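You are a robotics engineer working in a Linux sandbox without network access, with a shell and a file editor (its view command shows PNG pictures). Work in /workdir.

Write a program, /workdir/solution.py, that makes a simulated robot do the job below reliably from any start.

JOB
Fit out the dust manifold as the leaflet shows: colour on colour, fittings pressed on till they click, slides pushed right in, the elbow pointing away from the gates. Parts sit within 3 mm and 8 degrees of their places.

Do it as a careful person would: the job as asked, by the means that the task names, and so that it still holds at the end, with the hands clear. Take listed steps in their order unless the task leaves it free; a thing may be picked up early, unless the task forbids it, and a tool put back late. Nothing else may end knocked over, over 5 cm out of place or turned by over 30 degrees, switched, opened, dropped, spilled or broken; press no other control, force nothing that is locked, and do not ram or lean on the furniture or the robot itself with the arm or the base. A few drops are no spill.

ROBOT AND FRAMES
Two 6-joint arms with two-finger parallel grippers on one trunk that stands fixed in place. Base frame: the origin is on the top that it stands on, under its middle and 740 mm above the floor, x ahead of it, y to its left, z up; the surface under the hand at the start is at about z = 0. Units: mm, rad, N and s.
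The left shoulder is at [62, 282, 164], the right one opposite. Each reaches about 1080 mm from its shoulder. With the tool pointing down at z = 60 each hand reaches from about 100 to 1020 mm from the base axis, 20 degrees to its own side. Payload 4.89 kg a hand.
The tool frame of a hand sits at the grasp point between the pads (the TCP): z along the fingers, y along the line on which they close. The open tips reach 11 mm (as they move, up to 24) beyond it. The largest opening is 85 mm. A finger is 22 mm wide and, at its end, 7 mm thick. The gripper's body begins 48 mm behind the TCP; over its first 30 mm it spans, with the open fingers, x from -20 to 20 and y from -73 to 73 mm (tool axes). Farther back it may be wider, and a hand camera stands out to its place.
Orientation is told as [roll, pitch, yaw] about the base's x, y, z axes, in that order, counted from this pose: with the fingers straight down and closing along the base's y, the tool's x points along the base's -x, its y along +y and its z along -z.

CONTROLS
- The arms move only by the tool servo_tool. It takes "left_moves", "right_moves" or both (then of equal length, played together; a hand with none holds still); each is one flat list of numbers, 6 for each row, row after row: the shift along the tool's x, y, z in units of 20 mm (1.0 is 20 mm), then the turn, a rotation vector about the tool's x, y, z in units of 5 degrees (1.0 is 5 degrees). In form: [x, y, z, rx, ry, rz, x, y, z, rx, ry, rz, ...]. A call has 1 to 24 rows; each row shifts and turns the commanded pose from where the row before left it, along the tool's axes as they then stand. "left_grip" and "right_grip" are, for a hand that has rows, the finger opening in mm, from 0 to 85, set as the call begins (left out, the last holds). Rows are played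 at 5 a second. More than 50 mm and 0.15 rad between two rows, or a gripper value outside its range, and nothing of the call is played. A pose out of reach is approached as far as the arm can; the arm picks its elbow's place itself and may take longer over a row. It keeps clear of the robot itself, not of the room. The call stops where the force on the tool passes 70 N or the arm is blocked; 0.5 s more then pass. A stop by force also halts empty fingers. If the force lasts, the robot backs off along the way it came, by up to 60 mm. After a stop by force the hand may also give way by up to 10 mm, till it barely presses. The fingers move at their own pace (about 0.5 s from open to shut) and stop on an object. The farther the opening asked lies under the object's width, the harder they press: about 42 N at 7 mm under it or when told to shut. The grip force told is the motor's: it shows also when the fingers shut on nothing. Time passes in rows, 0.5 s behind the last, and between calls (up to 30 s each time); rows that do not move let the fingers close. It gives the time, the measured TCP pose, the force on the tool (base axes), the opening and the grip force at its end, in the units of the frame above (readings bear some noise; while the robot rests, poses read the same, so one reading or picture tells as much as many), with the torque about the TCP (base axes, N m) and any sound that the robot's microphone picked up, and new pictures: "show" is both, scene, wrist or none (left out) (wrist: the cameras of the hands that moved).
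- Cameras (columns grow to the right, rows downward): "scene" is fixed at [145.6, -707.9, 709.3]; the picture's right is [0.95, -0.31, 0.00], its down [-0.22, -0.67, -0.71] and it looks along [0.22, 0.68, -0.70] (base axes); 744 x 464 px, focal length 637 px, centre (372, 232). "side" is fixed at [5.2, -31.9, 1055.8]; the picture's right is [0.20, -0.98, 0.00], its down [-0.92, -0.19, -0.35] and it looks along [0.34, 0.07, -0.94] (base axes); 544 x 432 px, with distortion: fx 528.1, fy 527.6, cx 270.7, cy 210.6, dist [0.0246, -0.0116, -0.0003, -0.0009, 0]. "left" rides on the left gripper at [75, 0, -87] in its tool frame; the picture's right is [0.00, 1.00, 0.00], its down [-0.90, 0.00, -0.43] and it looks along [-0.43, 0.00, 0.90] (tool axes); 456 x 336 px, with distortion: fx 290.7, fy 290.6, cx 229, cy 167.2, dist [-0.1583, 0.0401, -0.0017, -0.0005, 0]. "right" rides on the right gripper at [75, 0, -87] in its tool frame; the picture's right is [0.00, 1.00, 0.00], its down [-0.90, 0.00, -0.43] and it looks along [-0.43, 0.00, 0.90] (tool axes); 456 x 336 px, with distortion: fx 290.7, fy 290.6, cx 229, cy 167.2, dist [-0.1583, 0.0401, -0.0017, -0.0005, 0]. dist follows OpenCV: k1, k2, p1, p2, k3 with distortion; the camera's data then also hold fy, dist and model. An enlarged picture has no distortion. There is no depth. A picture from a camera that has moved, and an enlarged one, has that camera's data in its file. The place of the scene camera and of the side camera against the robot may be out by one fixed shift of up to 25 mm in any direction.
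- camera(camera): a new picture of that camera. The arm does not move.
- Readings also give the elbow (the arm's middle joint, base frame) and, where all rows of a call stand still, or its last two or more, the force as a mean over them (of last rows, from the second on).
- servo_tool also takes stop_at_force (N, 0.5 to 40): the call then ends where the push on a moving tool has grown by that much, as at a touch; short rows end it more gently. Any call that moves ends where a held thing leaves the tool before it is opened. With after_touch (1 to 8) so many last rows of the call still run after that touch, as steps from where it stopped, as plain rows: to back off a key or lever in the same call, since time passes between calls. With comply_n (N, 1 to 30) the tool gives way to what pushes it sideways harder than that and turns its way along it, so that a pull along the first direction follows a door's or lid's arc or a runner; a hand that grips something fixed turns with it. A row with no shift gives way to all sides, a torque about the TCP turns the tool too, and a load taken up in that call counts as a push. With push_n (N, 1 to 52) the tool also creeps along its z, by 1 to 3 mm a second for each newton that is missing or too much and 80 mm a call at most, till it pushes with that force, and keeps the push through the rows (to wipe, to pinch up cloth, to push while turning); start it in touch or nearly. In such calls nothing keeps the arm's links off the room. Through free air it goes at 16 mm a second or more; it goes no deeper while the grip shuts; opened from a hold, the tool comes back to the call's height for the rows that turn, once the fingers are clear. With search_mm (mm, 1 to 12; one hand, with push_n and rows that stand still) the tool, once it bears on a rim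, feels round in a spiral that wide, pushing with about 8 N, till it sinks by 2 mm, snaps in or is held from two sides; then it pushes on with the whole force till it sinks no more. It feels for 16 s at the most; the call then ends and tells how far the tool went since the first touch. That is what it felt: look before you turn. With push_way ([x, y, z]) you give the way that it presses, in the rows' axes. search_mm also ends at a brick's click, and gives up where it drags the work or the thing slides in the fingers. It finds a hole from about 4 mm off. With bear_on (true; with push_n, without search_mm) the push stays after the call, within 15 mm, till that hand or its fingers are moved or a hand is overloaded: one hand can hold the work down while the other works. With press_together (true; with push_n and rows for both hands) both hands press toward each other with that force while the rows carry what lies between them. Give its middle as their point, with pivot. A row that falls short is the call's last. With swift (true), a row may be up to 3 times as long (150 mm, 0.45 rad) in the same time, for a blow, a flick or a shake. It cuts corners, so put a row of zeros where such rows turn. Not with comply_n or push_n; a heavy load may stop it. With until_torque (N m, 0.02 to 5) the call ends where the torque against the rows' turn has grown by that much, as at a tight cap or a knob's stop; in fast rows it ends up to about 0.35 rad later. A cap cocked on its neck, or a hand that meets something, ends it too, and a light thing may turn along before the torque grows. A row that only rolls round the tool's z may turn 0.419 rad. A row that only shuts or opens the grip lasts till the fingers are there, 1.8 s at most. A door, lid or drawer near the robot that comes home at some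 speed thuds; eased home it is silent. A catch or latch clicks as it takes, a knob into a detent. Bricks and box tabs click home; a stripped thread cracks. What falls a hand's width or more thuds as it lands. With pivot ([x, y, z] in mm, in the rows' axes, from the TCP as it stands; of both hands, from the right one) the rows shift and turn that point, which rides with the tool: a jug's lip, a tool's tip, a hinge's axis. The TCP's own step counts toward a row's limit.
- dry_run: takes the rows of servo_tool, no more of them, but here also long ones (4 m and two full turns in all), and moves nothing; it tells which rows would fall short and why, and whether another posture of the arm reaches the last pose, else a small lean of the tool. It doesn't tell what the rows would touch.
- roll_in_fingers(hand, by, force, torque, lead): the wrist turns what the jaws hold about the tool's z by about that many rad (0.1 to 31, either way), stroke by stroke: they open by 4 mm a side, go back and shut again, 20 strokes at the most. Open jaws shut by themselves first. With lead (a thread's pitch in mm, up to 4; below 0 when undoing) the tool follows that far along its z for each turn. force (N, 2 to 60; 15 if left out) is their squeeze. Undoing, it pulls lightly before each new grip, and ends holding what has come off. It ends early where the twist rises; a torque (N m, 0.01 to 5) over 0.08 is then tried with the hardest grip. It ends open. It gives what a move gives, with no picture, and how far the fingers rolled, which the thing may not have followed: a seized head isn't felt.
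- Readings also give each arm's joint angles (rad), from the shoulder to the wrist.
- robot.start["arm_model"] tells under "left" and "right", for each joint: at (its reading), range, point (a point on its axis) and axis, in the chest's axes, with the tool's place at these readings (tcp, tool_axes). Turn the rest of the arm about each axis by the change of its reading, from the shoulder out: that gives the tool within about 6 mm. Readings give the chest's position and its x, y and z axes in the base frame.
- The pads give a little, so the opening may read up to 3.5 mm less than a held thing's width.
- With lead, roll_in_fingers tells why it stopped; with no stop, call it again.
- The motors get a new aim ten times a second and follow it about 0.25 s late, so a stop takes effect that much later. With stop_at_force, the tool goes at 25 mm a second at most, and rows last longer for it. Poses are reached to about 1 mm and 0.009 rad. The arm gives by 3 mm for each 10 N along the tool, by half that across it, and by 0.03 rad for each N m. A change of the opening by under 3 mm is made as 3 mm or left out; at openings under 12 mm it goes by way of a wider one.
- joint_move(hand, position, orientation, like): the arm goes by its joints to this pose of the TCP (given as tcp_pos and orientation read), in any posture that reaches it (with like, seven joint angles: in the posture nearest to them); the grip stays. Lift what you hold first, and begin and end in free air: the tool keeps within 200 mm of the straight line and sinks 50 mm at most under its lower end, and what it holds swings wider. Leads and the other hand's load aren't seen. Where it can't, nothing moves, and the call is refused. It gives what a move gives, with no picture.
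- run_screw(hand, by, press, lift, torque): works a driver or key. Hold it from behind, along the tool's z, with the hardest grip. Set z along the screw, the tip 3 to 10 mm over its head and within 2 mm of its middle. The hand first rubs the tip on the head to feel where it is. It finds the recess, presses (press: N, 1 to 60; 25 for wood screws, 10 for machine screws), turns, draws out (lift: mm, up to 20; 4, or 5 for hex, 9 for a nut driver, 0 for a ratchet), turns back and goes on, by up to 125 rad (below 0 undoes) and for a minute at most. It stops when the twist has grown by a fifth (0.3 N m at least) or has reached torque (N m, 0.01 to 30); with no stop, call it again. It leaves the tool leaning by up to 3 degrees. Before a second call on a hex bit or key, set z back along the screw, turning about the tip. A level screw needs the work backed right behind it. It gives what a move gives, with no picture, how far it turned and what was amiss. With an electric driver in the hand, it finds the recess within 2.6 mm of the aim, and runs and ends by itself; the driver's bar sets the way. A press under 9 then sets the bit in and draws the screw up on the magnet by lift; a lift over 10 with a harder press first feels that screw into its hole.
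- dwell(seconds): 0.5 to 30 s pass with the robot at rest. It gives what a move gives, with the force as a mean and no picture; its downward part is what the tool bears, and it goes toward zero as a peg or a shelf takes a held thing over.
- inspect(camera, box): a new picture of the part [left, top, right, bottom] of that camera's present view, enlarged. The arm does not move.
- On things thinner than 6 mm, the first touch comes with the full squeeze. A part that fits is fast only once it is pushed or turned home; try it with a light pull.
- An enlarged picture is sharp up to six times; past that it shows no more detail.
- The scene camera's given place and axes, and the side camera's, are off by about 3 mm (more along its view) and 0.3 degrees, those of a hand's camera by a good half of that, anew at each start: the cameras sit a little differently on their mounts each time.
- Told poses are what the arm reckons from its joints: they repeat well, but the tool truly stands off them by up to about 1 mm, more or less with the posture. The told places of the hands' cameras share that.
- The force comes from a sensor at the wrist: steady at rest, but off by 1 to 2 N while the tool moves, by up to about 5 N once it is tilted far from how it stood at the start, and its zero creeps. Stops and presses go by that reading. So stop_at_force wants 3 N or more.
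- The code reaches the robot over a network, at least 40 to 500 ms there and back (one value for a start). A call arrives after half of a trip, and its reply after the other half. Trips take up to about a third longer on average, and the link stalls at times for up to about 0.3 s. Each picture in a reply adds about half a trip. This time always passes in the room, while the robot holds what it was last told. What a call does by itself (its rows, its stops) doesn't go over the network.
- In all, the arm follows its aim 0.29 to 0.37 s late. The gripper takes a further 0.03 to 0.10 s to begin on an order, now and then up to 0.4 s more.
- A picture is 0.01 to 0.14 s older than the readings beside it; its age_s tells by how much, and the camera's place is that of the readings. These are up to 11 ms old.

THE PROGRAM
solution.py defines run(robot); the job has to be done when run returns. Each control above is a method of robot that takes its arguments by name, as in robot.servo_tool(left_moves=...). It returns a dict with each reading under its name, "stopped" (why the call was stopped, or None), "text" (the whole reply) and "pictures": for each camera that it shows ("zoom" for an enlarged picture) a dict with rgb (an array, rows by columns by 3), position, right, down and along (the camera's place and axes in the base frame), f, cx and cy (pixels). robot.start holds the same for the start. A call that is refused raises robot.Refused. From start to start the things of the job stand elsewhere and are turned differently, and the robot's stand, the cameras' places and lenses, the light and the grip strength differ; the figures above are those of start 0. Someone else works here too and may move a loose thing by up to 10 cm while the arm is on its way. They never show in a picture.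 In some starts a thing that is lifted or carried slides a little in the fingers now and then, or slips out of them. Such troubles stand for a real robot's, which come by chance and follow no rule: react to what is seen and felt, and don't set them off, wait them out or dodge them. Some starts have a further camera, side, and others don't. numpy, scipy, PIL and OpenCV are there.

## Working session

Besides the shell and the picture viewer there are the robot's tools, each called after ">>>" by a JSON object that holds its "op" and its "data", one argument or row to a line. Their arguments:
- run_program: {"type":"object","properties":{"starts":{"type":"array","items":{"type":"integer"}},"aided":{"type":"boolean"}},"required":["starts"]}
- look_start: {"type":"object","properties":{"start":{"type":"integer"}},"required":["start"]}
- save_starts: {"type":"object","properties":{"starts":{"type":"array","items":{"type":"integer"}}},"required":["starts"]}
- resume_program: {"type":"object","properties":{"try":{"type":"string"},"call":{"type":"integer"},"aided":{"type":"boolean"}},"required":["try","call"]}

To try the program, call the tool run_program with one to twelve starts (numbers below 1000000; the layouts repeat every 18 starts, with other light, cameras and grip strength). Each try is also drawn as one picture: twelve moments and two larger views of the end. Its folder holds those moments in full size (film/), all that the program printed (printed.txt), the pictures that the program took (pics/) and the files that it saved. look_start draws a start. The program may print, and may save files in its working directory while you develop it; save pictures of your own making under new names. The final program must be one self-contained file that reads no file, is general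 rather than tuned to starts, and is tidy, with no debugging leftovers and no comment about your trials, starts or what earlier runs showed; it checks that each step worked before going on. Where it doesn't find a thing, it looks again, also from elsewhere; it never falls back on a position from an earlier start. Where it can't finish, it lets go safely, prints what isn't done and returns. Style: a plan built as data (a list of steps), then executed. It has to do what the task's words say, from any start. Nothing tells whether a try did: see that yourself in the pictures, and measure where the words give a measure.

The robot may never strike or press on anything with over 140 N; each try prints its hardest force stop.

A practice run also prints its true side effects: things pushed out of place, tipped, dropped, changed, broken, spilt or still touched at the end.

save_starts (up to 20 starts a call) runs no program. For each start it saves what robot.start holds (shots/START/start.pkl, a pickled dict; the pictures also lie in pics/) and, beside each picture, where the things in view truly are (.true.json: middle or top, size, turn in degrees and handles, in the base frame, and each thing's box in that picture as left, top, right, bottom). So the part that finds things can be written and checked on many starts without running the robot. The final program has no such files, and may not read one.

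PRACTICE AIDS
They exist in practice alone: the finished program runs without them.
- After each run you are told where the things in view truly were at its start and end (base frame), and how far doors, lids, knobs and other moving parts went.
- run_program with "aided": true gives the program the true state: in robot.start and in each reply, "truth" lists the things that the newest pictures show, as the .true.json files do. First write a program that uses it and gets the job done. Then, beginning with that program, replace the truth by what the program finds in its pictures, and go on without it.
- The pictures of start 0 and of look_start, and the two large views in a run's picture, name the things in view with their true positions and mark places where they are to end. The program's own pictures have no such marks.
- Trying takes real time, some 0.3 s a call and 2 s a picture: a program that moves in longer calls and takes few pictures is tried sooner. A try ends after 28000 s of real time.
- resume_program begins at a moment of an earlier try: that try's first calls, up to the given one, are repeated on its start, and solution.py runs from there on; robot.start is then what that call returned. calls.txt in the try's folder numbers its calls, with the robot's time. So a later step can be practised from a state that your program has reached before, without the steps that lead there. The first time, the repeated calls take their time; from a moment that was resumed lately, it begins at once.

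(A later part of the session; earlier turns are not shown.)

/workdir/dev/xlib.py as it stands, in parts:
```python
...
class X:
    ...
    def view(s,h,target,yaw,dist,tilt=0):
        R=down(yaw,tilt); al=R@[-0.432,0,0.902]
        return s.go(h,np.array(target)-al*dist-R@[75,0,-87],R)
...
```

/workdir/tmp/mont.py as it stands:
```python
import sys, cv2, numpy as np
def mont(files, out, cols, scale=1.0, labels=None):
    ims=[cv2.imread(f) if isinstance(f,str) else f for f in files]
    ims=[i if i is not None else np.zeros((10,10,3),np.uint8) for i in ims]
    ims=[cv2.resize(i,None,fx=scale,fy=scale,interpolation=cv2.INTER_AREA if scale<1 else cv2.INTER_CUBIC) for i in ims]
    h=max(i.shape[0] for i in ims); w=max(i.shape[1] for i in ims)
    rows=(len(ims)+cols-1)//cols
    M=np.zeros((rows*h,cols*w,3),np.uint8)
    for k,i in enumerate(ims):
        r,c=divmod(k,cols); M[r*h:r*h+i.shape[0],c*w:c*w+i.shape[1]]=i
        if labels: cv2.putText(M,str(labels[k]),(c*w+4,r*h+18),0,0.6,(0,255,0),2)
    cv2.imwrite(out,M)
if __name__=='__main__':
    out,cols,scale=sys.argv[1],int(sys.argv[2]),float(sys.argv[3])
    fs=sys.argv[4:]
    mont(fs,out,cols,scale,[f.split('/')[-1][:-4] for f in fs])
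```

View /workdir/runs/005_start4/film.png

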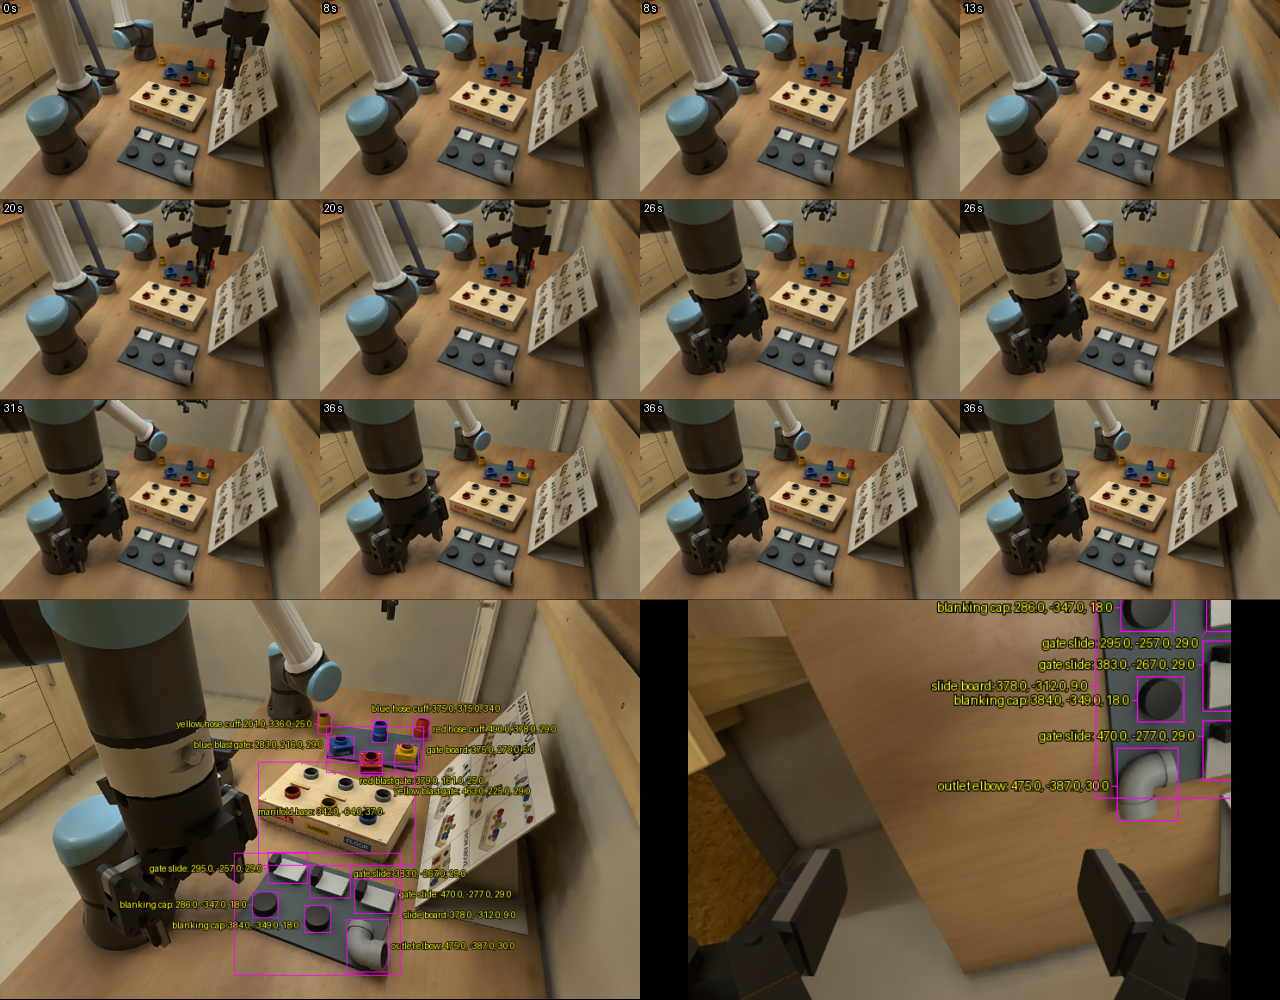

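View /workdir/tmp/a.png

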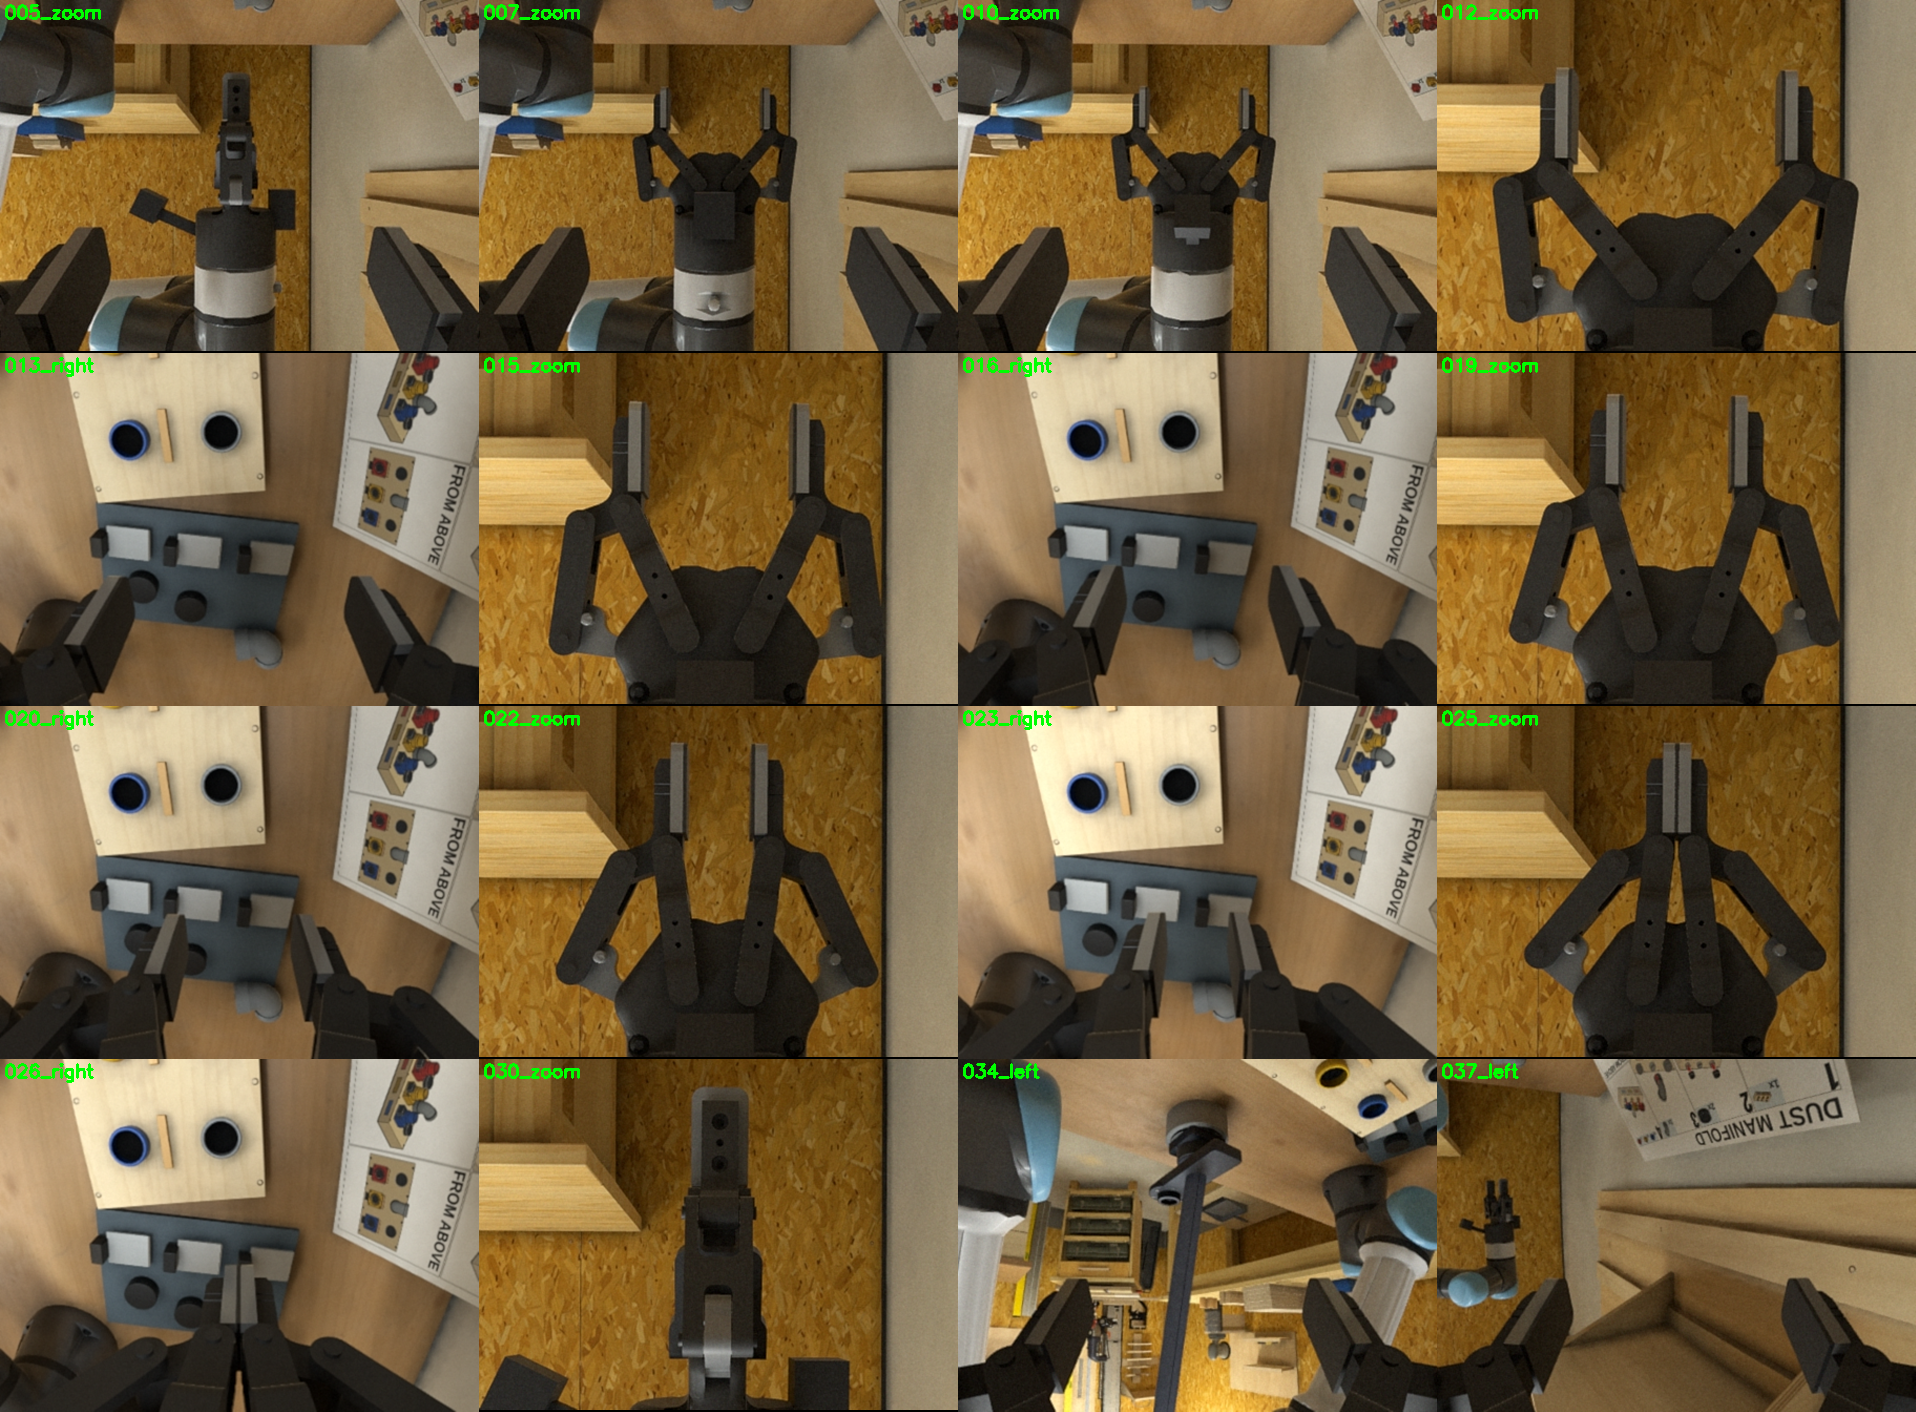

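```bash
cd /workdir; python3 - <<'E'
import sys; sys.path.insert(0,'tmp')
from mont import mont
mont([f'shots/{i}/pics/000_scene.png' for i in (2,3,7,8)],'tmp/a.png',2,1.0,[2,3,7,8])
E
```

```text
(no output)
```

View /workdir/tmp/a.png

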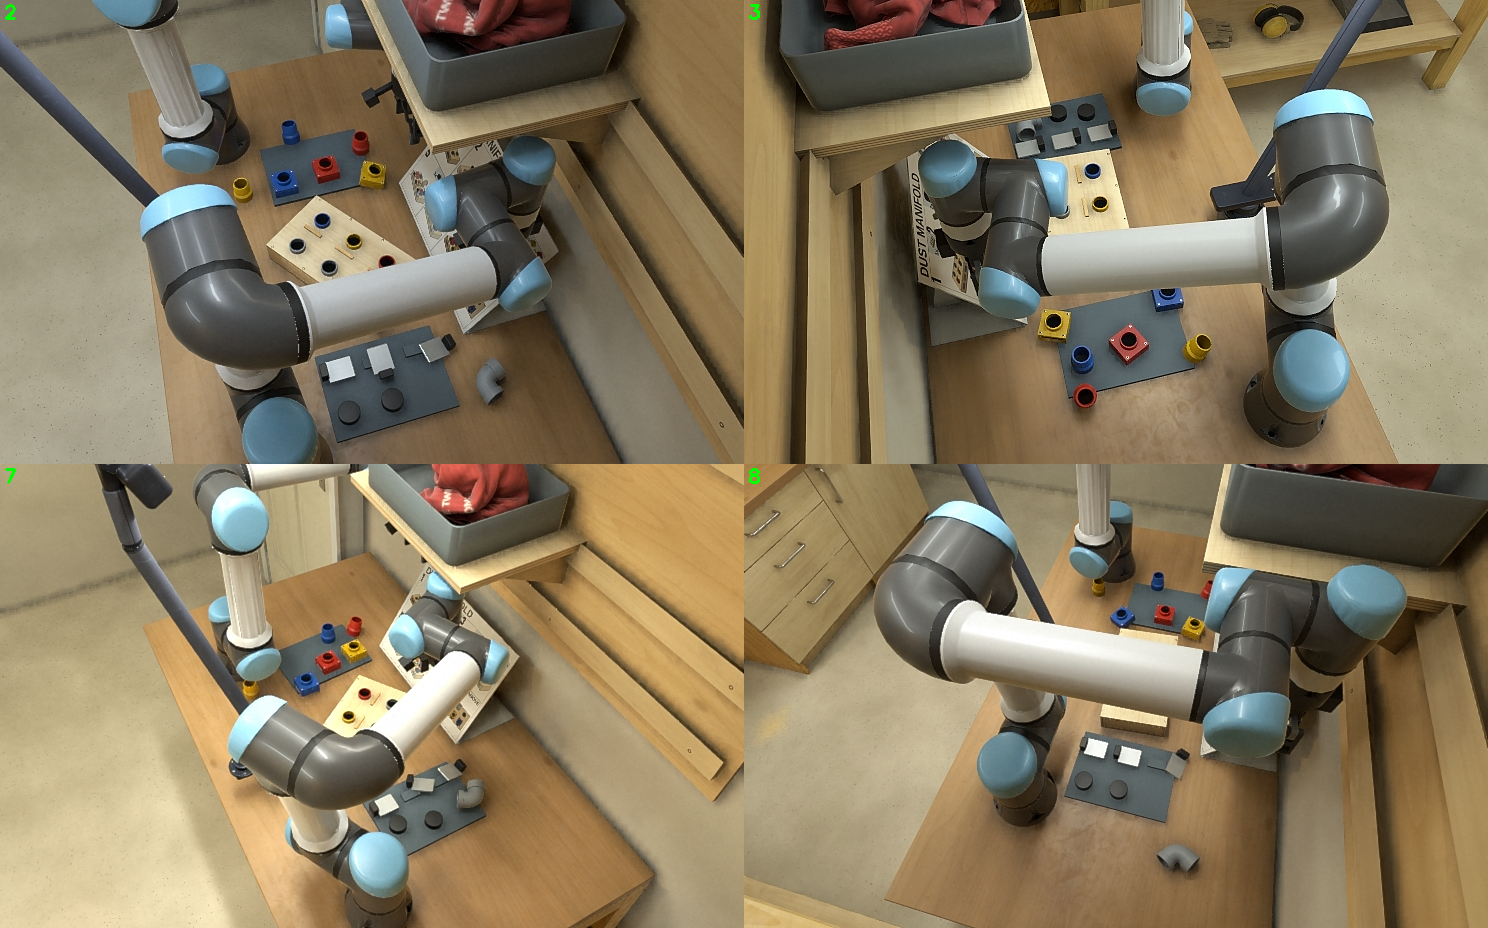

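```bash
cd /workdir; cat > dev/tri.py <<'E'
import json,numpy as np,cv2
def cam(f):
    return json.load(open(f))
def ray(c,u,v):
    x,y=(u-c['cx'])/c['f'],(v-c['cy'])/c['f']
    if 'dist' in c:
        x,y=cv2.undistortPoints(np.array([[[x,y]]],float),np.eye(3),np.array(c['dist'],float))[0,0]
    d=np.array(c['right'])*x+np.array(c['down'])*y+np.array(c['along'])
    return np.array(c['position']),d/np.linalg.norm(d)
def tri(rs):
    A=sum(np.eye(3)-np.outer(d,d) for p,d in rs); b=sum((np.eye(3)-np.outer(d,d))@p for p,d in rs)
    X=np.linalg.solve(A,b); return X.round(1),[round(float(np.linalg.norm(np.cross(X-p,d))),1) for p,d in rs]
def hit(r,ax,val):
    p,d=r; return (p+d*(val-p[ax])/d[ax]).round(1)
E
python3 - <<'E'
import sys; sys.path.insert(0,'dev')
from tri import *
off={2:(0,0),7:(0,50),8:(0,0),3:(50,-50)}
def r(s,u,v):
    p,d=ray(cam(f'shots/{s}/pics/000_scene.json'),u,v); return p-np.array([*off[s],0]),d
top=tri([r(2,434,147),r(7,461,125),r(8,460,94)]); print('top',top)
print('bot',tri([r(2,435,156),r(7,462,132),r(8,460,106)]))
z=top[0][2]
print('left front',hit(r(3,307,108),2,z),hit(r(7,351,6),2,z),'back',hit(r(2,637,95),2,z),hit(r(7,585,75),2,z),hit(r(3,53,150),2,z))
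print('table',hit(r(7,655,412),2,0),hit(r(7,143,162),2,0),hit(r(7,370,88),2,0),hit(r(8,141,436),2,0),hit(r(2,128,93),2,0))
print('leaflet',hit(r(7,461,279),2,0),hit(r(7,514,256),2,0),hit(r(2,466,333),2,0),hit(r(2,545,311),2,0), hit(r(3,283,322),2,0),hit(r(3,189,345),2,0))
print('leaflet top',hit(r(7,519,193),2,265),hit(r(3,170,283),2,265))
off={k:(0,0) for k in range(18)}
print('pole',[hit(r(*a),1,0) for a in ((7,134,85),(7,240,228),(7,120,20),(7,150,20),(2,0,45),(2,150,195),(3,620,0),(3,512,180),(8,225,0),(8,303,155))])
print('foot',[hit(r(*a),1,0) for a in ((0,118,275),(0,160,215),(0,25,225),(0,115,220),(0,10,100))])
# gripper
c=cam('runs/005_start1/pics/005_zoom.json'); T=np.array([330,-140,260.])
f=lambda c,u,v:(hit(ray(c,u/1.05,v/1.05),1,-140)-T)[[0,2]]
print('side',[f(c,*a) for a in ((236,73),(129,210),(147,188),(168,200),(155,222),(195,232),(195,210),(275,210),(272,190),(296,190),(296,229),(275,268),(195,268),(275,318),(195,318),(282,288),(215,160),(257,160))])
c=cam('runs/005_start1/pics/012_zoom.json')
print('85',[f(c,a[0]-1437,a[1]) for a in ((1556,69),(1571,69),(1541,85),(1541,158),(1571,158),(1494,185),(1507,320),(1858,185),(1843,320),(1782,71),(1797,71),(1812,86),(1675,213),(1575,290),(1778,290))])
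c=cam('runs/005_start1/pics/015_zoom.json')
print('60',[f(c,a[0]-479,a[1]-353) for a in ((629,402),(643,402),(613,418),(613,490),(564,520),(549,645),(867,520),(882,645),(796,405),(810,405))])
c=cam('runs/005_start1/pics/019_zoom.json')
print('44',[f(c,a[0]-1437,a[1]-353) for a in ((1607,395),(1621,395),(1591,411),(1591,490),(1543,512),(1509,635),(1809,512),(1839,635),(1735,397),(1749,397))])
c=cam('runs/005_start1/pics/022_zoom.json')
print('26',[f(c,a[0]-479,a[1]-706) for a in ((671,744),(685,744),(655,760),(610,858),(556,975),(827,858),(878,975),(754,745))])
c=cam('runs/005_start1/pics/025_zoom.json')
print('0',[f(c,a[0]-1437,a[1]-706) for a in ((1663,743),(1691,743),(1647,760),(1603,855),(1525,958),(1826,958))])
c=cam('runs/005_start1/pics/030_zoom.json')
print('side44',[f(c,a[0]-479,a[1]-1059) for a in ((692,1088),(748,1088),(686,1195),(752,1195),(675,1260),(761,1260),(670,1355),(765,1355))])
E
```

```text
top (array([ 352.4, -232.5,  626.9]), [7.4, 4.1, 6.7])
bot (array([ 355.5, -233.8,  609.6]), [7.5, 3.7, 7.1])
left front [350.3 196.1 626.9] [362.9 238.9 626.9] back [ 648.4 -235.4  626.9] [ 654.7 -221.7  626.9] [654.2 190.6 626.9]
table [ 648. -708.    0.] [-161.9  699.6    0. ] [657.  690.6   0. ] [-153.3 -706.2    0. ] [-150.3  670.8    0. ]
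leaflet [ 467.5 -172.5    0. ] [ 642.1 -177.2    0. ] [ 472.4 -258.6    0. ] [ 655.5 -260.4    0. ] [452.8 180.2   0. ] [645.8 185.1   0. ]
leaflet top [ 606.1 -171.6  265. ] [613.6 189.2 265. ]
pole [array([-169.2,    0. ,  783.1]), array([-59. ,  -0. , 378.3]), array([-158.2,    0. ,  893.5]), array([-117.2,    0. ,  881.6]), array([-140.7,    0. ,  717.3]), array([-57.3,   0. , 369.2]), array([-104.5,    0. ,  581.7]), array([-15.6,   0. , 154.5]), array([-94.8,   0. , 568.3]), array([ -5.3,   0. , 181.6])]
foot [array([-16.3,   0. ,   4.3]), array([ 66.3,   0. , 101.2]), array([-98.7,   0. , 131.5]), array([  8. ,   0. , 108.9]), array([-49.9,   0. , 311.8])]
side [array([ -1.6, -24.6]), array([-101.5,  104.3]), array([-84.7,  83.6]), array([-65. ,  94.8]), array([-77.1, 115.4]), array([-39.6, 124.7]), array([-39.7, 104.1]), array([ 35.3, 103.9]), array([32.4, 85.2]), array([55. , 85.2]), array([ 55. , 121.7]), array([ 35.4, 158.2]), array([-39.5, 158.4]), array([ 35.5, 204.9]), array([-39.4, 205. ]), array([ 42. , 176.9]), array([-21.1,  57.2]), array([18.3, 57.1])]
85 [array([-52.6, -11.4]), array([-46.3, -11.4]), array([-58.9,  -4.6]), array([-58.8,  26.3]), array([-46.1,  26.3]), array([-78.6,  37.8]), array([-72.9,  94.8]), array([75.3, 37.3]), array([69. , 94.4]), array([ 43. , -10.9]), array([ 49.4, -10.9]), array([55.8, -4.5]), array([-2.1, 49.4]), array([-44.2,  82.1]), array([41.5, 81.8])]
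60 [array([-39.5, -19.9]), array([-33.6, -19.9]), array([-46.3, -13.1]), array([-46.2,  17.4]), array([-66.8,  30.2]), array([-72.9,  83. ]), array([61.3, 29.8]), array([67.8, 82.6]), array([ 31.2, -18.9]), array([ 37.1, -18.9])]
44 [array([-31.1, -22.9]), array([-25.2, -22.9]), array([-37.8, -16.1]), array([-37.7,  17.4]), array([-58. ,  26.8]), array([-72.1,  78.8]), array([54.5, 26.4]), array([67.3, 78.4]), array([ 23.1, -22.2]), array([ 29. , -22.3])]
26 [array([-21.8, -24.6]), array([-15.8, -24.7]), array([-28.5, -17.8]), array([-47.4,  23.8]), array([-70. ,  73.3]), array([44.4, 23.5]), array([66. , 72.9]), array([ 13.4, -24.3])]
0 [array([ -7.4, -25.1]), array([  4.5, -25.1]), array([-14.1, -17.9]), array([-32.6,  22.4]), array([-65.4,  66.1]), array([61.8, 65.7])]
side44 [array([-12.9, -28.5]), array([ 10.8, -28.6]), array([-15.3,  16.9]), array([12.6, 16.8]), array([-19.8,  44.4]), array([16.5, 44.3]), array([-21.8,  84.6]), array([18.3, 84.4])]
```

```bash
cd /workdir
mkdir -p src; cat > src/10_geometry.py <<'E'
import itertools
from dataclasses import dataclass, field

import cv2
import numpy as np
from scipy.spatial.transform import Rotation

# ======================================================================================
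# Geometry. A pose is a 4 x 4 matrix; lengths are in mm, named angles in degrees.
# ======================================================================================

X, Y, Z = np.eye(3)
HERE = np.eye(4)


def unit(v):
    v = np.asarray(v, float)
    return v / np.maximum(np.linalg.norm(v, axis=-1, keepdims=True), 1e-9)


def pose(rotation=None, at=(0, 0, 0)):
    T = np.eye(4)
    if rotation is not None:
        T[:3, :3] = rotation
    T[:3, 3] = at
    return T


def shift(*by):
    return pose(at=np.ravel(by))


def twist(rotvec):
    return cv2.Rodrigues(np.asarray(rotvec, float))[0]


def rotvec_of(R):
    return Rotation.from_matrix(R[:3, :3]).as_rotvec()


def turn(axis, degrees):
    return pose(twist(unit(axis) * np.radians(degrees)))


def inverse(T):
    return pose(T[:3, :3].T, -T[:3, :3].T @ T[:3, 3])


def apply(T, points):
    return np.asarray(points, float) @ T[:3, :3].T + T[:3, 3]


def angle_between(a, b):
    return np.degrees(np.arccos(np.clip(unit(a) @ unit(b), -1, 1)))


def swing(a, b):
    """The smallest turn that takes direction a to direction b."""
    axis = np.cross(a, b)
    if np.linalg.norm(axis) < 1e-9:
        axis = np.cross(a, X if abs(unit(a)[0]) < 0.9 else Y)
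    return turn(axis, angle_between(a, b))


def about(point, T):
    """The turn T, made about a point in place of the origin."""
    return shift(point) @ T @ shift(-np.asarray(point, float))


def between(A, B, share):
    R = A[:3, :3] @ twist(share * rotvec_of(A[:3, :3].T @ B[:3, :3]))
    return pose(R, A[:3, 3] + share * (B[:3, 3] - A[:3, 3]))


def apart(A, B):
    """Distance (mm) and angle (degrees) between two poses."""
    return (np.linalg.norm(A[:3, 3] - B[:3, 3]),
            np.degrees(np.linalg.norm(rotvec_of(A[:3, :3].T @ B[:3, :3]))))


def heading(v):
    return np.degrees(np.arctan2(v[1], v[0]))


def directions(count):
    """Unit vectors spread evenly over the sphere."""
    k = np.arange(count) + 0.5
    z, a = 1 - 2 * k / count, k * np.pi * (3 - np.sqrt(5))
    r = np.sqrt(1 - z * z)
    return np.stack([r * np.cos(a), r * np.sin(a), z], 1)


def corner_distance(*excess):
    """Signed distance to a solid, from how far a point lies beyond each pair of its faces."""
    outside = np.sqrt(sum(np.maximum(e, 0) ** 2 for e in excess))
    return outside + np.minimum(np.maximum.reduce(excess), 0)


def box_distance(points, low, high, fillet=0.0):
    low, high = np.asarray(low, np.float32), np.asarray(high, np.float32)
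    excess = np.abs(points - (low + high) / 2) - ((high - low) / 2 - fillet)
    return corner_distance(excess[..., 0], excess[..., 1], excess[..., 2]) - fillet


def rod_distance(points, a, b, radius):
    a, along = np.asarray(a, float), np.asarray(b, float) - a
    share = np.clip((points - a) @ along / (along @ along), 0, 1)
    return np.linalg.norm(points - a - share[..., None] * along, axis=-1) - radius


class Shape:
    """A rigid thing: solids give its distance field, edge samples give its look in a picture.

    An edge sample is a point, a tangent and a radius. With a radius it stands for a piece of
    a round surface, whose outline lies that far to the side of the point, wherever one looks from.
    """

    def __init__(self, spacing=2.0):
        self.spacing = spacing
        self.solids, self.hollows = [], []
        self.edges = np.zeros((0, 7))
        self.groups = []

    def add_edges(self, points, tangents, radius=0.0):
        for r in {radius, -radius}:
            rows = np.column_stack([points, unit(tangents), np.full(len(points), r)])
            self.edges = np.vstack([self.edges, rows])
            self.groups += [tuple(np.round(np.r_[points[0], points[-1], abs(r)], 1))] * len(points)

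    def line(self, a, b, radius=0.0):
        a, b = np.asarray(a, float), np.asarray(b, float)
        count = max(1, round(np.linalg.norm(b - a) / self.spacing))
        points = a + (np.arange(count)[:, None] + 0.5) / count * (b - a)
        self.add_edges(points, np.tile(b - a, (count, 1)), radius)

    def loop(self, corners):
        for a, b in zip(corners, corners[1:] + corners[:1]):
            self.line(a, b)

    def ring(self, radius, z, frame=HERE, thickness=0.0, arc=360):
        count = max(6, round(np.radians(arc) * (radius + thickness) / self.spacing))
        a = (np.arange(count) + 0.5) / count * np.radians(arc)
        points = np.stack([radius * np.cos(a), radius * np.sin(a), np.full(count, z)], 1)
        tangents = np.stack([-np.sin(a), np.cos(a), 0 * a], 1)
        self.add_edges(apply(frame, points), tangents @ frame[:3, :3].T, thickness)

    def box(self, low, high, fillet=0.0, edges=True):
        self.solids.append(lambda p: box_distance(p, low, high, fillet))
        ends = np.array([low, high], float) + [[fillet], [-fillet]]
        for axis, i, j in itertools.product(range(3), range(2), range(2)) if edges else ():
            a, b = ends.copy()
            for other, end in (((axis + 1) % 3, i), ((axis + 2) % 3, j)):
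                a[other] = b[other] = ends[end, other]
            self.line(a, b, fillet)

    def drum(self, radius, z0, z1, frame=HERE, hollow=False, rims=(0, 1)):
        back = inverse(frame).astype(np.float32)

        def distance(p):
            p = p @ back[:3, :3].T + back[:3, 3]
            return corner_distance(np.hypot(p[..., 0], p[..., 1]) - radius,
                                   np.abs(p[..., 2] - (z0 + z1) / 2) - (z1 - z0) / 2)

        (self.hollows if hollow else self.solids).append(distance)
        for end in rims:
            self.ring(radius, (z0, z1)[end], frame)
        if not hollow:
            self.line(*apply(frame, [z0 * Z, z1 * Z]), radius)

    def bend(self, radius, thickness, frame):
        """A quarter of a ring of round section, from the frame's x axis to its y axis."""
        back = inverse(frame).astype(np.float32)

        def distance(p):
            p = p @ back[:3, :3].T + back[:3, 3]
            tube = np.hypot(np.hypot(p[..., 0], p[..., 1]) - radius, p[..., 2]) - thickness
            return corner_distance(tube, -p[..., 0] - 1, -p[..., 1] - 1)

        self.solids.append(distance)
        self.ring(radius, 0, frame, thickness, arc=90)

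    def distance(self, points, filled=False):
        """Signed distance to the surface; filled leaves the bores out."""
        points = np.asarray(points, np.float32)
        d = np.minimum.reduce([solid(points) for solid in self.solids])
        for hollow in () if filled else self.hollows:
            d = np.maximum(d, -hollow(points))
        return d

    def outline(self, eye, every=1):
        """Points, tangents and indices of the edges that show from eye (in the shape's frame)."""
        index = np.arange(0, len(self.edges), every)
        centres, tangents, radii = np.split(self.edges[index], [3, 6], axis=1)
        sight = eye - centres
        sight -= tangents * np.sum(sight * tangents, 1, keepdims=True)
        lean = np.clip(np.abs(radii) / np.linalg.norm(sight, axis=1, keepdims=True), 0, 1)
        points = (centres + radii * np.sqrt(1 - lean ** 2) * unit(np.cross(tangents, sight))
                  + np.abs(radii) * lean * unit(sight))
        shown = self.distance(sight_lines(points, eye)).min(1) > -0.1
        return points[shown], tangents[shown], index[shown]


SIGHT_STEPS = np.array([0.4, 1, 2, 3.5, 5.5, 8, 11, 15, 19, 24, 29, 35, 42, 50, 60, 72])


def sight_lines(points, eye, steps=SIGHT_STEPS):
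    return points[:, None] + unit(eye - points)[:, None] * steps[:, None]
E
cat > src/20_parts.py <<'E'


# ======================================================================================
# The parts. Each frame has its origin under the part's middle and z up, as it is fitted;
# y points from the manifold's front (the gates' slots) to its back (the elbow's outlet).
# ======================================================================================

def add_spigot(shape, at):
    frame = shift(at)
    shape.drum(18, 0, 11, frame)
    shape.drum(16.5, 11, 12, frame, rims=(1,))
    shape.drum(15, 0.5, 13, frame, hollow=True, rims=(0,))
    shape.ring(15, 12, frame)


def make_base():
    shape = Shape(4.0)
    shape.box((-150, -85, -62), (150, 85, 0))
    for x in (-90, 0, 90):
        add_spigot(shape, (x, -42, 0))
        add_spigot(shape, (x, 42, 0))
        shape.box((x - 25, -13, 0), (x + 25, -6, 6))
    return shape


def make_gate():
    shape = Shape()
    shape.box((-28, -28, 0), (28, 28, 27))
    add_spigot(shape, (0, 0, 27))
    for x, y in itertools.product((-23, 23), repeat=2):
        shape.ring(2.5, 27.3, shift(x, y, 0))
    shape.loop([(-22, -28, 18), (22, -28, 18), (22, -28, 23), (-22, -28, 23)])
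    return shape


def make_cap():
    shape = Shape()
    shape.drum(22, 0, 17, rims=(0,))
    shape.drum(21, 17, 18, rims=())
    shape.ring(20.5, 16.5, thickness=1.5)
    return shape


def make_cuff():
    shape = Shape()
    shape.drum(22, 0, 20)
    shape.drum(18, 20, 46, rims=(1,))
    shape.drum(17, 46, 50, rims=(1,))
    shape.drum(15, 22, 51, hollow=True, rims=())
    shape.ring(15, 50)
    return shape


OUTLET = shift(0, 0, 46) @ turn(X, -90)


def make_elbow():
    shape = Shape()
    shape.drum(22, 0, 20)
    shape.bend(26, 20, pose(np.array([-Y, Z, -X]).T, (0, 26, 20)))
    shape.drum(22, 30, 42, OUTLET)
    shape.drum(20, 26, 30, OUTLET, rims=())
    shape.drum(18.3, -1, 14, hollow=True, rims=())
    shape.ring(18.3, 0)
    shape.drum(18, 30, 43, OUTLET, hollow=True, rims=())
    shape.ring(18, 42, OUTLET)
    return shape


def make_slide():
    shape = Shape()
    shape.box((-14, -14, 0), (14, 0, 24), fillet=1.5)
    shape.box((-21.5, 0, 0), (21.5, 53, 4))
    return shape
E
cat > src/30_picture.py <<'E'


# ======================================================================================
# Pictures, and fitting shapes to their edges
# ======================================================================================

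class Picture:
    """A picture without distortion. camera is its pose: x to the right, y down, z along the view."""

    def __init__(self, rgb, camera, f, centre):
        self.rgb = np.asarray(rgb, np.float32)
        self.camera, self.f, self.centre = camera, f, np.asarray(centre, float)
        self.size = np.array(self.rgb.shape[1::-1])
        self.smoothed = {}
        self.screens = []

    @property
    def eye(self):
        return self.camera[:3, 3]

    def project(self, points):
        """Pixels and depths of points."""
        p = (np.asarray(points, float) - self.eye) @ self.camera[:3, :3]
        depth = np.maximum(p[..., 2], 1.0)
        return self.centre + self.f * p[..., :2] / depth[..., None], depth

    def rays(self, pixels):
        xy = (np.asarray(pixels, float) - self.centre) / self.f
        return unit(np.concatenate([xy, np.ones_like(xy[..., :1])], -1) @ self.camera[:3, :3].T)

    def at_height(self, pixels, z):
        rays = self.rays(pixels)
        return self.eye + rays * ((z - self.eye[2]) / np.minimum(rays[..., 2:], -0.05))

    def holds(self, pixels, border=3):
        return np.all((pixels >= border) & (pixels < self.size - border), axis=-1)

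    def smooth(self, sigma):
        sigma = max(0.7, round(sigma * 2) / 2)
        if sigma not in self.smoothed:
            self.smoothed[sigma] = cv2.GaussianBlur(np.log(self.rgb + 30), (0, 0), sigma)
        return self.smoothed[sigma]

    def unscreened(self, points):
        """Which points are not hidden behind the fingers or behind things of known pose."""
        free = self.holds(self.project(points)[0])
        for shape, T, steps in self.screens:
            back = inverse(T)
            lines = sight_lines(apply(back, points[free]), apply(back, self.eye), steps)
            free[free] = shape.distance(lines, filled=True).min(1, initial=1) > 0
        return free


def sample(image, pixels):
    pixels = pixels.astype(np.float32)
    return cv2.remap(image, pixels[..., 0], pixels[..., 1], cv2.INTER_LINEAR,
                     borderMode=cv2.BORDER_REPLICATE)


@dataclass
class Matches:
    """Outline points of a shape and the picture's edges found next to them."""
    points: np.ndarray    # in the base frame
    normals: np.ndarray   # across the edge and across the line of sight
    offsets: np.ndarray   # mm along the normals to the edge
    strengths: np.ndarray  # 0 where there is no edge, up to 1
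    index: np.ndarray


def match_edges(picture, T, outline, reach):
    """Look for an edge within reach (mm) to both sides of each outline point."""
    local, tangents, index = outline
    points, tangents = apply(T, local), tangents @ T[:3, :3].T
    normals = np.cross(unit(points - picture.eye), tangents)
    keep = np.linalg.norm(normals, axis=1) > 0.25
    points, tangents, normals, index = points[keep], tangents[keep], unit(normals[keep]), index[keep]
    if not len(points):
        return Matches(points, normals, np.zeros(0), np.zeros(0), index)
    pixels, depth = picture.project(points)
    along = picture.project(points + tangents)[0] - pixels
    across = unit(along)[:, ::-1] * [-1, 1]
    scale = np.sum((picture.project(points + normals)[0] - pixels) * across, 1)
    per_mm = picture.f / np.median(depth)
    step = max(0.6, reach * per_mm / 9)
    count = int(np.ceil(reach * per_mm / step)) + 2
    ladder = np.arange(-count, count + 1) * step
    image = picture.smooth(step * 0.9)
    line = pixels[:, None] + across[:, None] * ladder[:, None]
    aside = unit(along)[:, None] * max(1.0, 0.6 * per_mm)
    profile = sum(sample(image, line + k * aside) for k in (-1, 0, 1)) / 3
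    slope = np.linalg.norm(profile[:, 2:] - profile[:, :-2], axis=2)
    left, middle, right = slope[:, :-2], slope[:, 1:-1], slope[:, 2:]
    bulge = np.maximum(2 * middle - left - right, 1e-6)
    offsets = (ladder[2:-2] + step * 0.5 * (right - left) / bulge) / scale[:, None]
    strengths = np.where((middle >= left) & (middle > right), middle ** 2 / (middle ** 2 + 0.07 ** 2), 0)
    best = np.argmax(strengths * middle ** 0.25 * np.exp(-np.minimum(offsets / reach, 5) ** 2 * 1.5), 1)
    pick = np.arange(len(points)), best
    return Matches(points, normals, np.where(strengths[pick] > 0, offsets[pick], 0), strengths[pick], index)


def visible_outline(picture, shape, T, every=1):
    local, tangents, index = shape.outline(apply(inverse(T), picture.eye), every)
    free = picture.unscreened(apply(T, local))
    return local[free], tangents[free], index[free]


FREE = np.eye(6)
ON_TABLE = FREE[:, [0, 1, 5]]
COARSE = (6, 4, 3, 2)
FINE = (2, 1.4, 1, 0.7, 0.7)


def fit(pictures, shape, T, reaches=COARSE + FINE, freedom=FREE, every=1):
    """Move pose T till the shape's outline lies on the pictures' edges.

    The columns of freedom are the allowed motions (shift, then turn, in the base frame's axes).
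    """
    damping = np.diag([1, 1, 1, 600, 600, 600]) * 0.02
    for reach in reaches:
        outlines = [visible_outline(picture, shape, T, every) for picture in pictures]
        for _ in range(2):
            found = [match_edges(p, T, outline, reach) for p, outline in zip(pictures, outlines)]
            points, normals, offsets, strengths = (
                np.concatenate([getattr(m, name) for m in found])
                for name in ("points", "normals", "offsets", "strengths"))
            if len(points) < 12:
                return T
            middle = points.mean(0)
            J = np.hstack([normals, np.cross(points - middle, normals)]) @ freedom
            brake = freedom.T @ damping @ freedom * reach ** 2
            move = np.zeros(J.shape[1])
            for width in (1.0, 0.5, 0.3):
                weights = strengths / (1 + ((offsets - J @ move) / (width * reach)) ** 2) ** 2
                move = np.linalg.solve(J.T @ (J * weights[:, None]) + brake, J.T @ (weights * offsets))
            move = freedom @ move
            T = shift(move[:3]) @ about(middle, pose(twist(move[3:]))) @ T
    return T


def agreement(pictures, shape, T, tolerance=0.5):
    """The share of the shape's visible outline that lies on edges in the pictures."""
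    scores = []
    for picture in pictures:
        m = match_edges(picture, T, visible_outline(picture, shape, T), 2 * tolerance)
        scores.append(m.strengths * np.exp(-(m.offsets / tolerance) ** 2))
    scores = np.concatenate(scores)
    return scores.sum() / max(len(scores), 60)
E
cat > dev/vt.py <<'E'
import json,glob,sys,os
exec(''.join(open(f).read() for f in sorted(glob.glob('/workdir/src/[123]*.py'))))
def load(f):
    f=f.replace('.png','').replace('.json','')
    c=json.load(open(f+'.json')); rgb=cv2.imread(f+'.png')[...,::-1]
    if 'dist' in c:
        K=np.array([[c['f'],0,c['cx']-.5],[0,c['fy'],c['cy']-.5],[0,0,1]]); K2=K.copy(); K2[1,1]=c['f']
        rgb=cv2.undistort(rgb,K,np.array(c['dist'],float),None,K2)
    R=Rotation.from_matrix(np.array([c['right'],c['down'],c['along']]).T).as_matrix()
    return Picture(rgb,pose(R,c['position']),c['f'],(c['cx']-.5,c['cy']-.5))
def draw(pic,items,s=2):
    im=cv2.resize(np.clip(pic.rgb[...,::-1],0,255).astype(np.uint8),None,fx=s,fy=s,interpolation=cv2.INTER_CUBIC)
    for shape,T in items:
        l,t,i=visible_outline(pic,shape,T)
        for u in pic.project(apply(T,l))[0]:
            u=((u+.5)*s-.5); cv2.circle(im,(int(u[0]*16),int(u[1]*16)),int(12*min(s,1.5)),(0,255,0),-1,cv2.LINE_AA,4)
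    return im
sys.path.insert(0,'/workdir/tmp')
from mont import mont
def desc(T): return f"at {T[:3,3].round(1)} yaw {heading(T[:3,0]):.1f} tilt {angle_between(T[:3,2],Z):.1f}"
E
cat > dev/m1.py <<'E'
from vt import *
P=lambda n:load(glob.glob(f'/workdir/runs/004_start1/pics/{n:03d}*.png')[0])
ims=[]
for shape,T0,ns in ((make_gate(),shift(285,225,9)@turn(Z,-94),(6,18)),(make_cuff(),shift(371,342,9),(20,23)),(make_slide(),shift(361,-260,17)@turn(Z,-97)@shift(0,-19.5,0),(35,39,43)),(make_cap(),shift(263,-339,9),(40,)),(make_base(),shift(261,-15,62)@turn(Z,-86),(26,27,30,31))):
    for n in ns:
        p=P(n); T=fit([p],shape,T0); print(n,desc(T),round(agreement([p],shape,T),2)); ims.append(draw(p,[(shape,T)],1))
mont(ims,'/workdir/tmp/a.png',4)
E
cd dev; time python3 m1.py
```

```text
6 at [282.8 223.6  10.1] yaw -94.1 tilt 0.8 0.71
18 at [283.7 223.6  11.7] yaw -93.8 tilt 0.3 0.86
20 at [370.3 342.   10.4] yaw -0.7 tilt 1.7 0.62
23 at [368.8 339.4  11.8] yaw 0.1 tilt 4.8 0.47
35 at [ 341.6 -257.5   21. ] yaw -97.1 tilt 0.8 0.91
39 at [ 342.4 -258.9   18.5] yaw -97.1 tilt 0.6 0.73
43 at [ 341.7 -260.9   14.1] yaw -96.8 tilt 2.2 0.75
40 at [ 263.5 -340.1   10.6] yaw 0.3 tilt 4.2 0.73
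26 at [263.7 -14.8  59.5] yaw -86.3 tilt 8.3 0.35
27 at [264.9 -14.6  78.5] yaw -86.4 tilt 5.8 0.55
30 at [263.2 -14.4  63.7] yaw -86.5 tilt 0.3 0.38
31 at [263.4 -14.5  64.1] yaw -86.3 tilt 0.6 0.66
real	0m2.532s
user	0m1.961s
sys	0m0.287s
```

View /workdir/tmp/a.png

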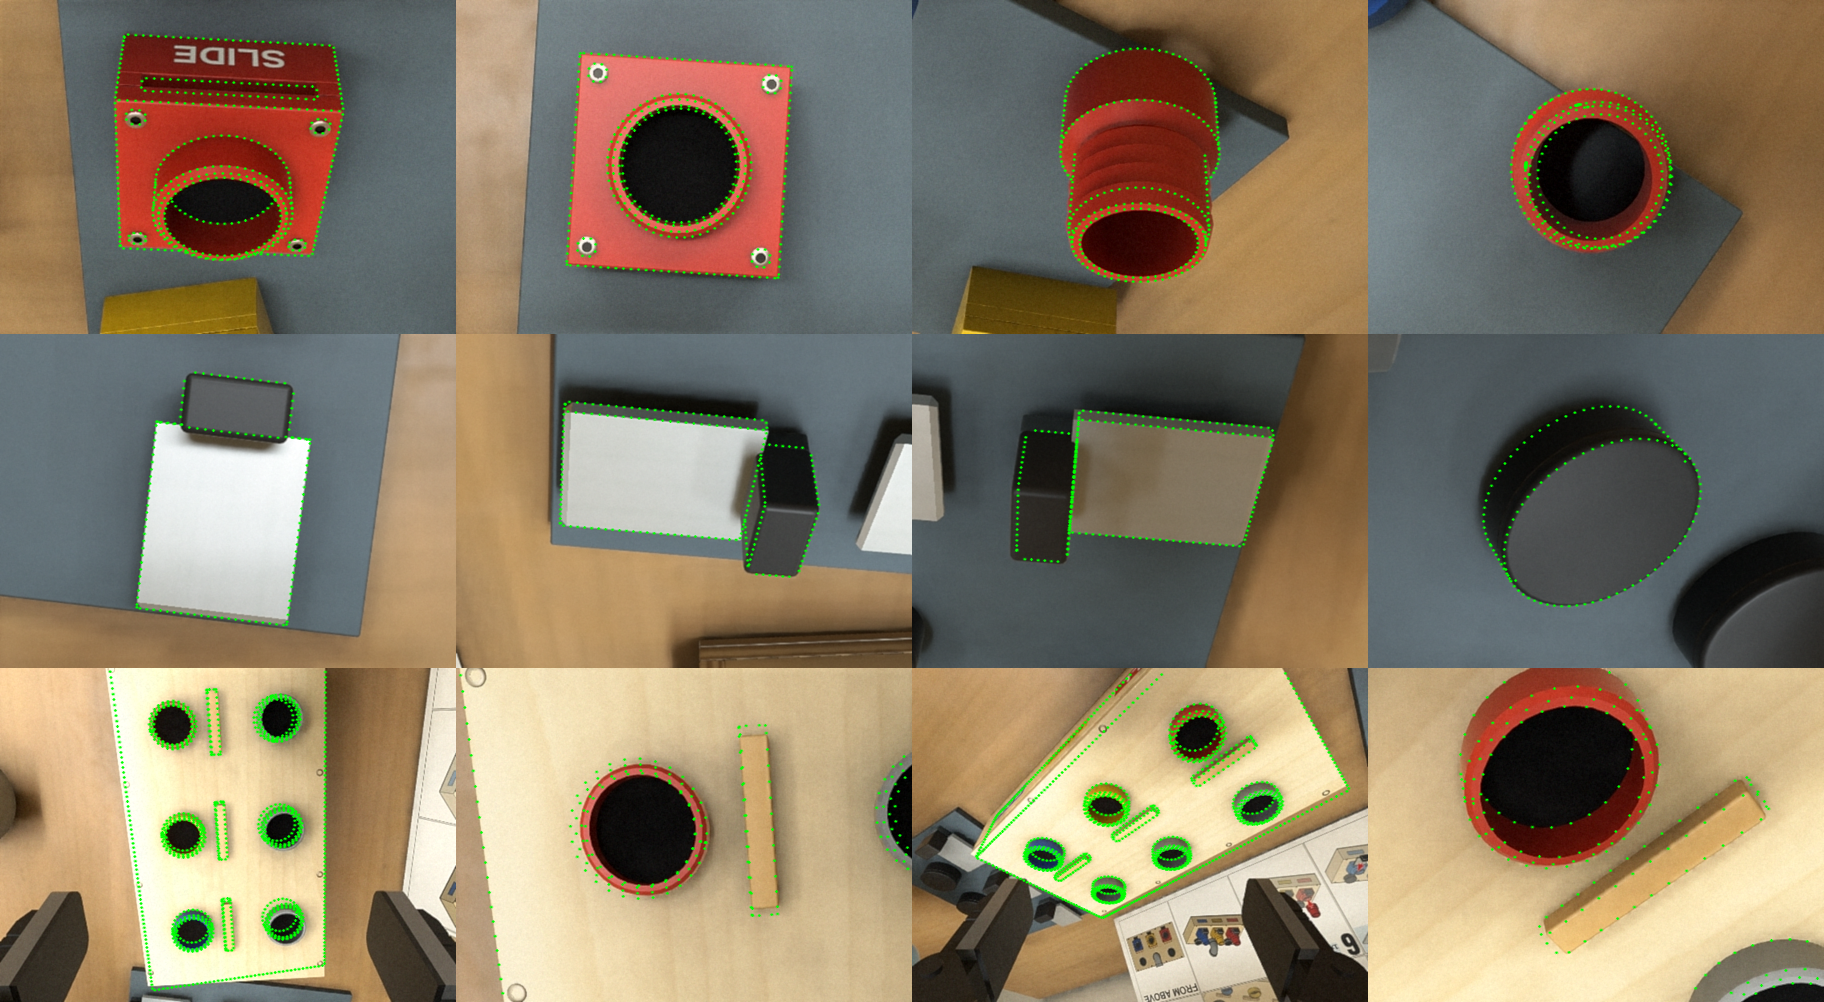

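```bash
cd /workdir/dev; cat >> vt.py <<'E'
def rect(pic,T,xr,yr,s=4,grid=10):
    xs=np.arange(xr[0],xr[1],1/s)+.5/s; ys=np.arange(yr[1],yr[0],-1/s)-.5/s
    G=np.stack([*np.meshgrid(xs,ys),np.zeros((len(ys),len(xs)))],-1)
    im=np.ascontiguousarray(np.clip(sample(pic.rgb,pic.project(apply(T,G))[0]),0,255)[...,::-1].astype(np.uint8))
    for x in range(int(np.ceil(xr[0]/grid))*grid,xr[1],grid):
        for y in range(int(np.ceil(yr[0]/grid))*grid,yr[1],grid):
            cv2.circle(im,(int((x-xr[0])*s),int((yr[1]-y)*s)),2 if x==0 or y==0 else 1,(0,255,0),-1)
    return im
E
cat > m2.py <<'E'
from vt import *
P=lambda n:load(glob.glob(f'/workdir/runs/004_start1/pics/{n:03d}*.png')[0])
B=shift(262.5,-15,62)@turn(Z,-86.3)
mont([rect(P(26),B,(-160,160),(-95,95),3),rect(P(26),B@shift(0,0,12),(-160,160),(-95,95),3),rect(P(30),B,(-160,160),(-95,95),3),rect(P(30),B@shift(0,0,12),(-160,160),(-95,95),3)],'/workdir/tmp/a.png',2)
E
python3 m2.py
```

```text
(no output)
```

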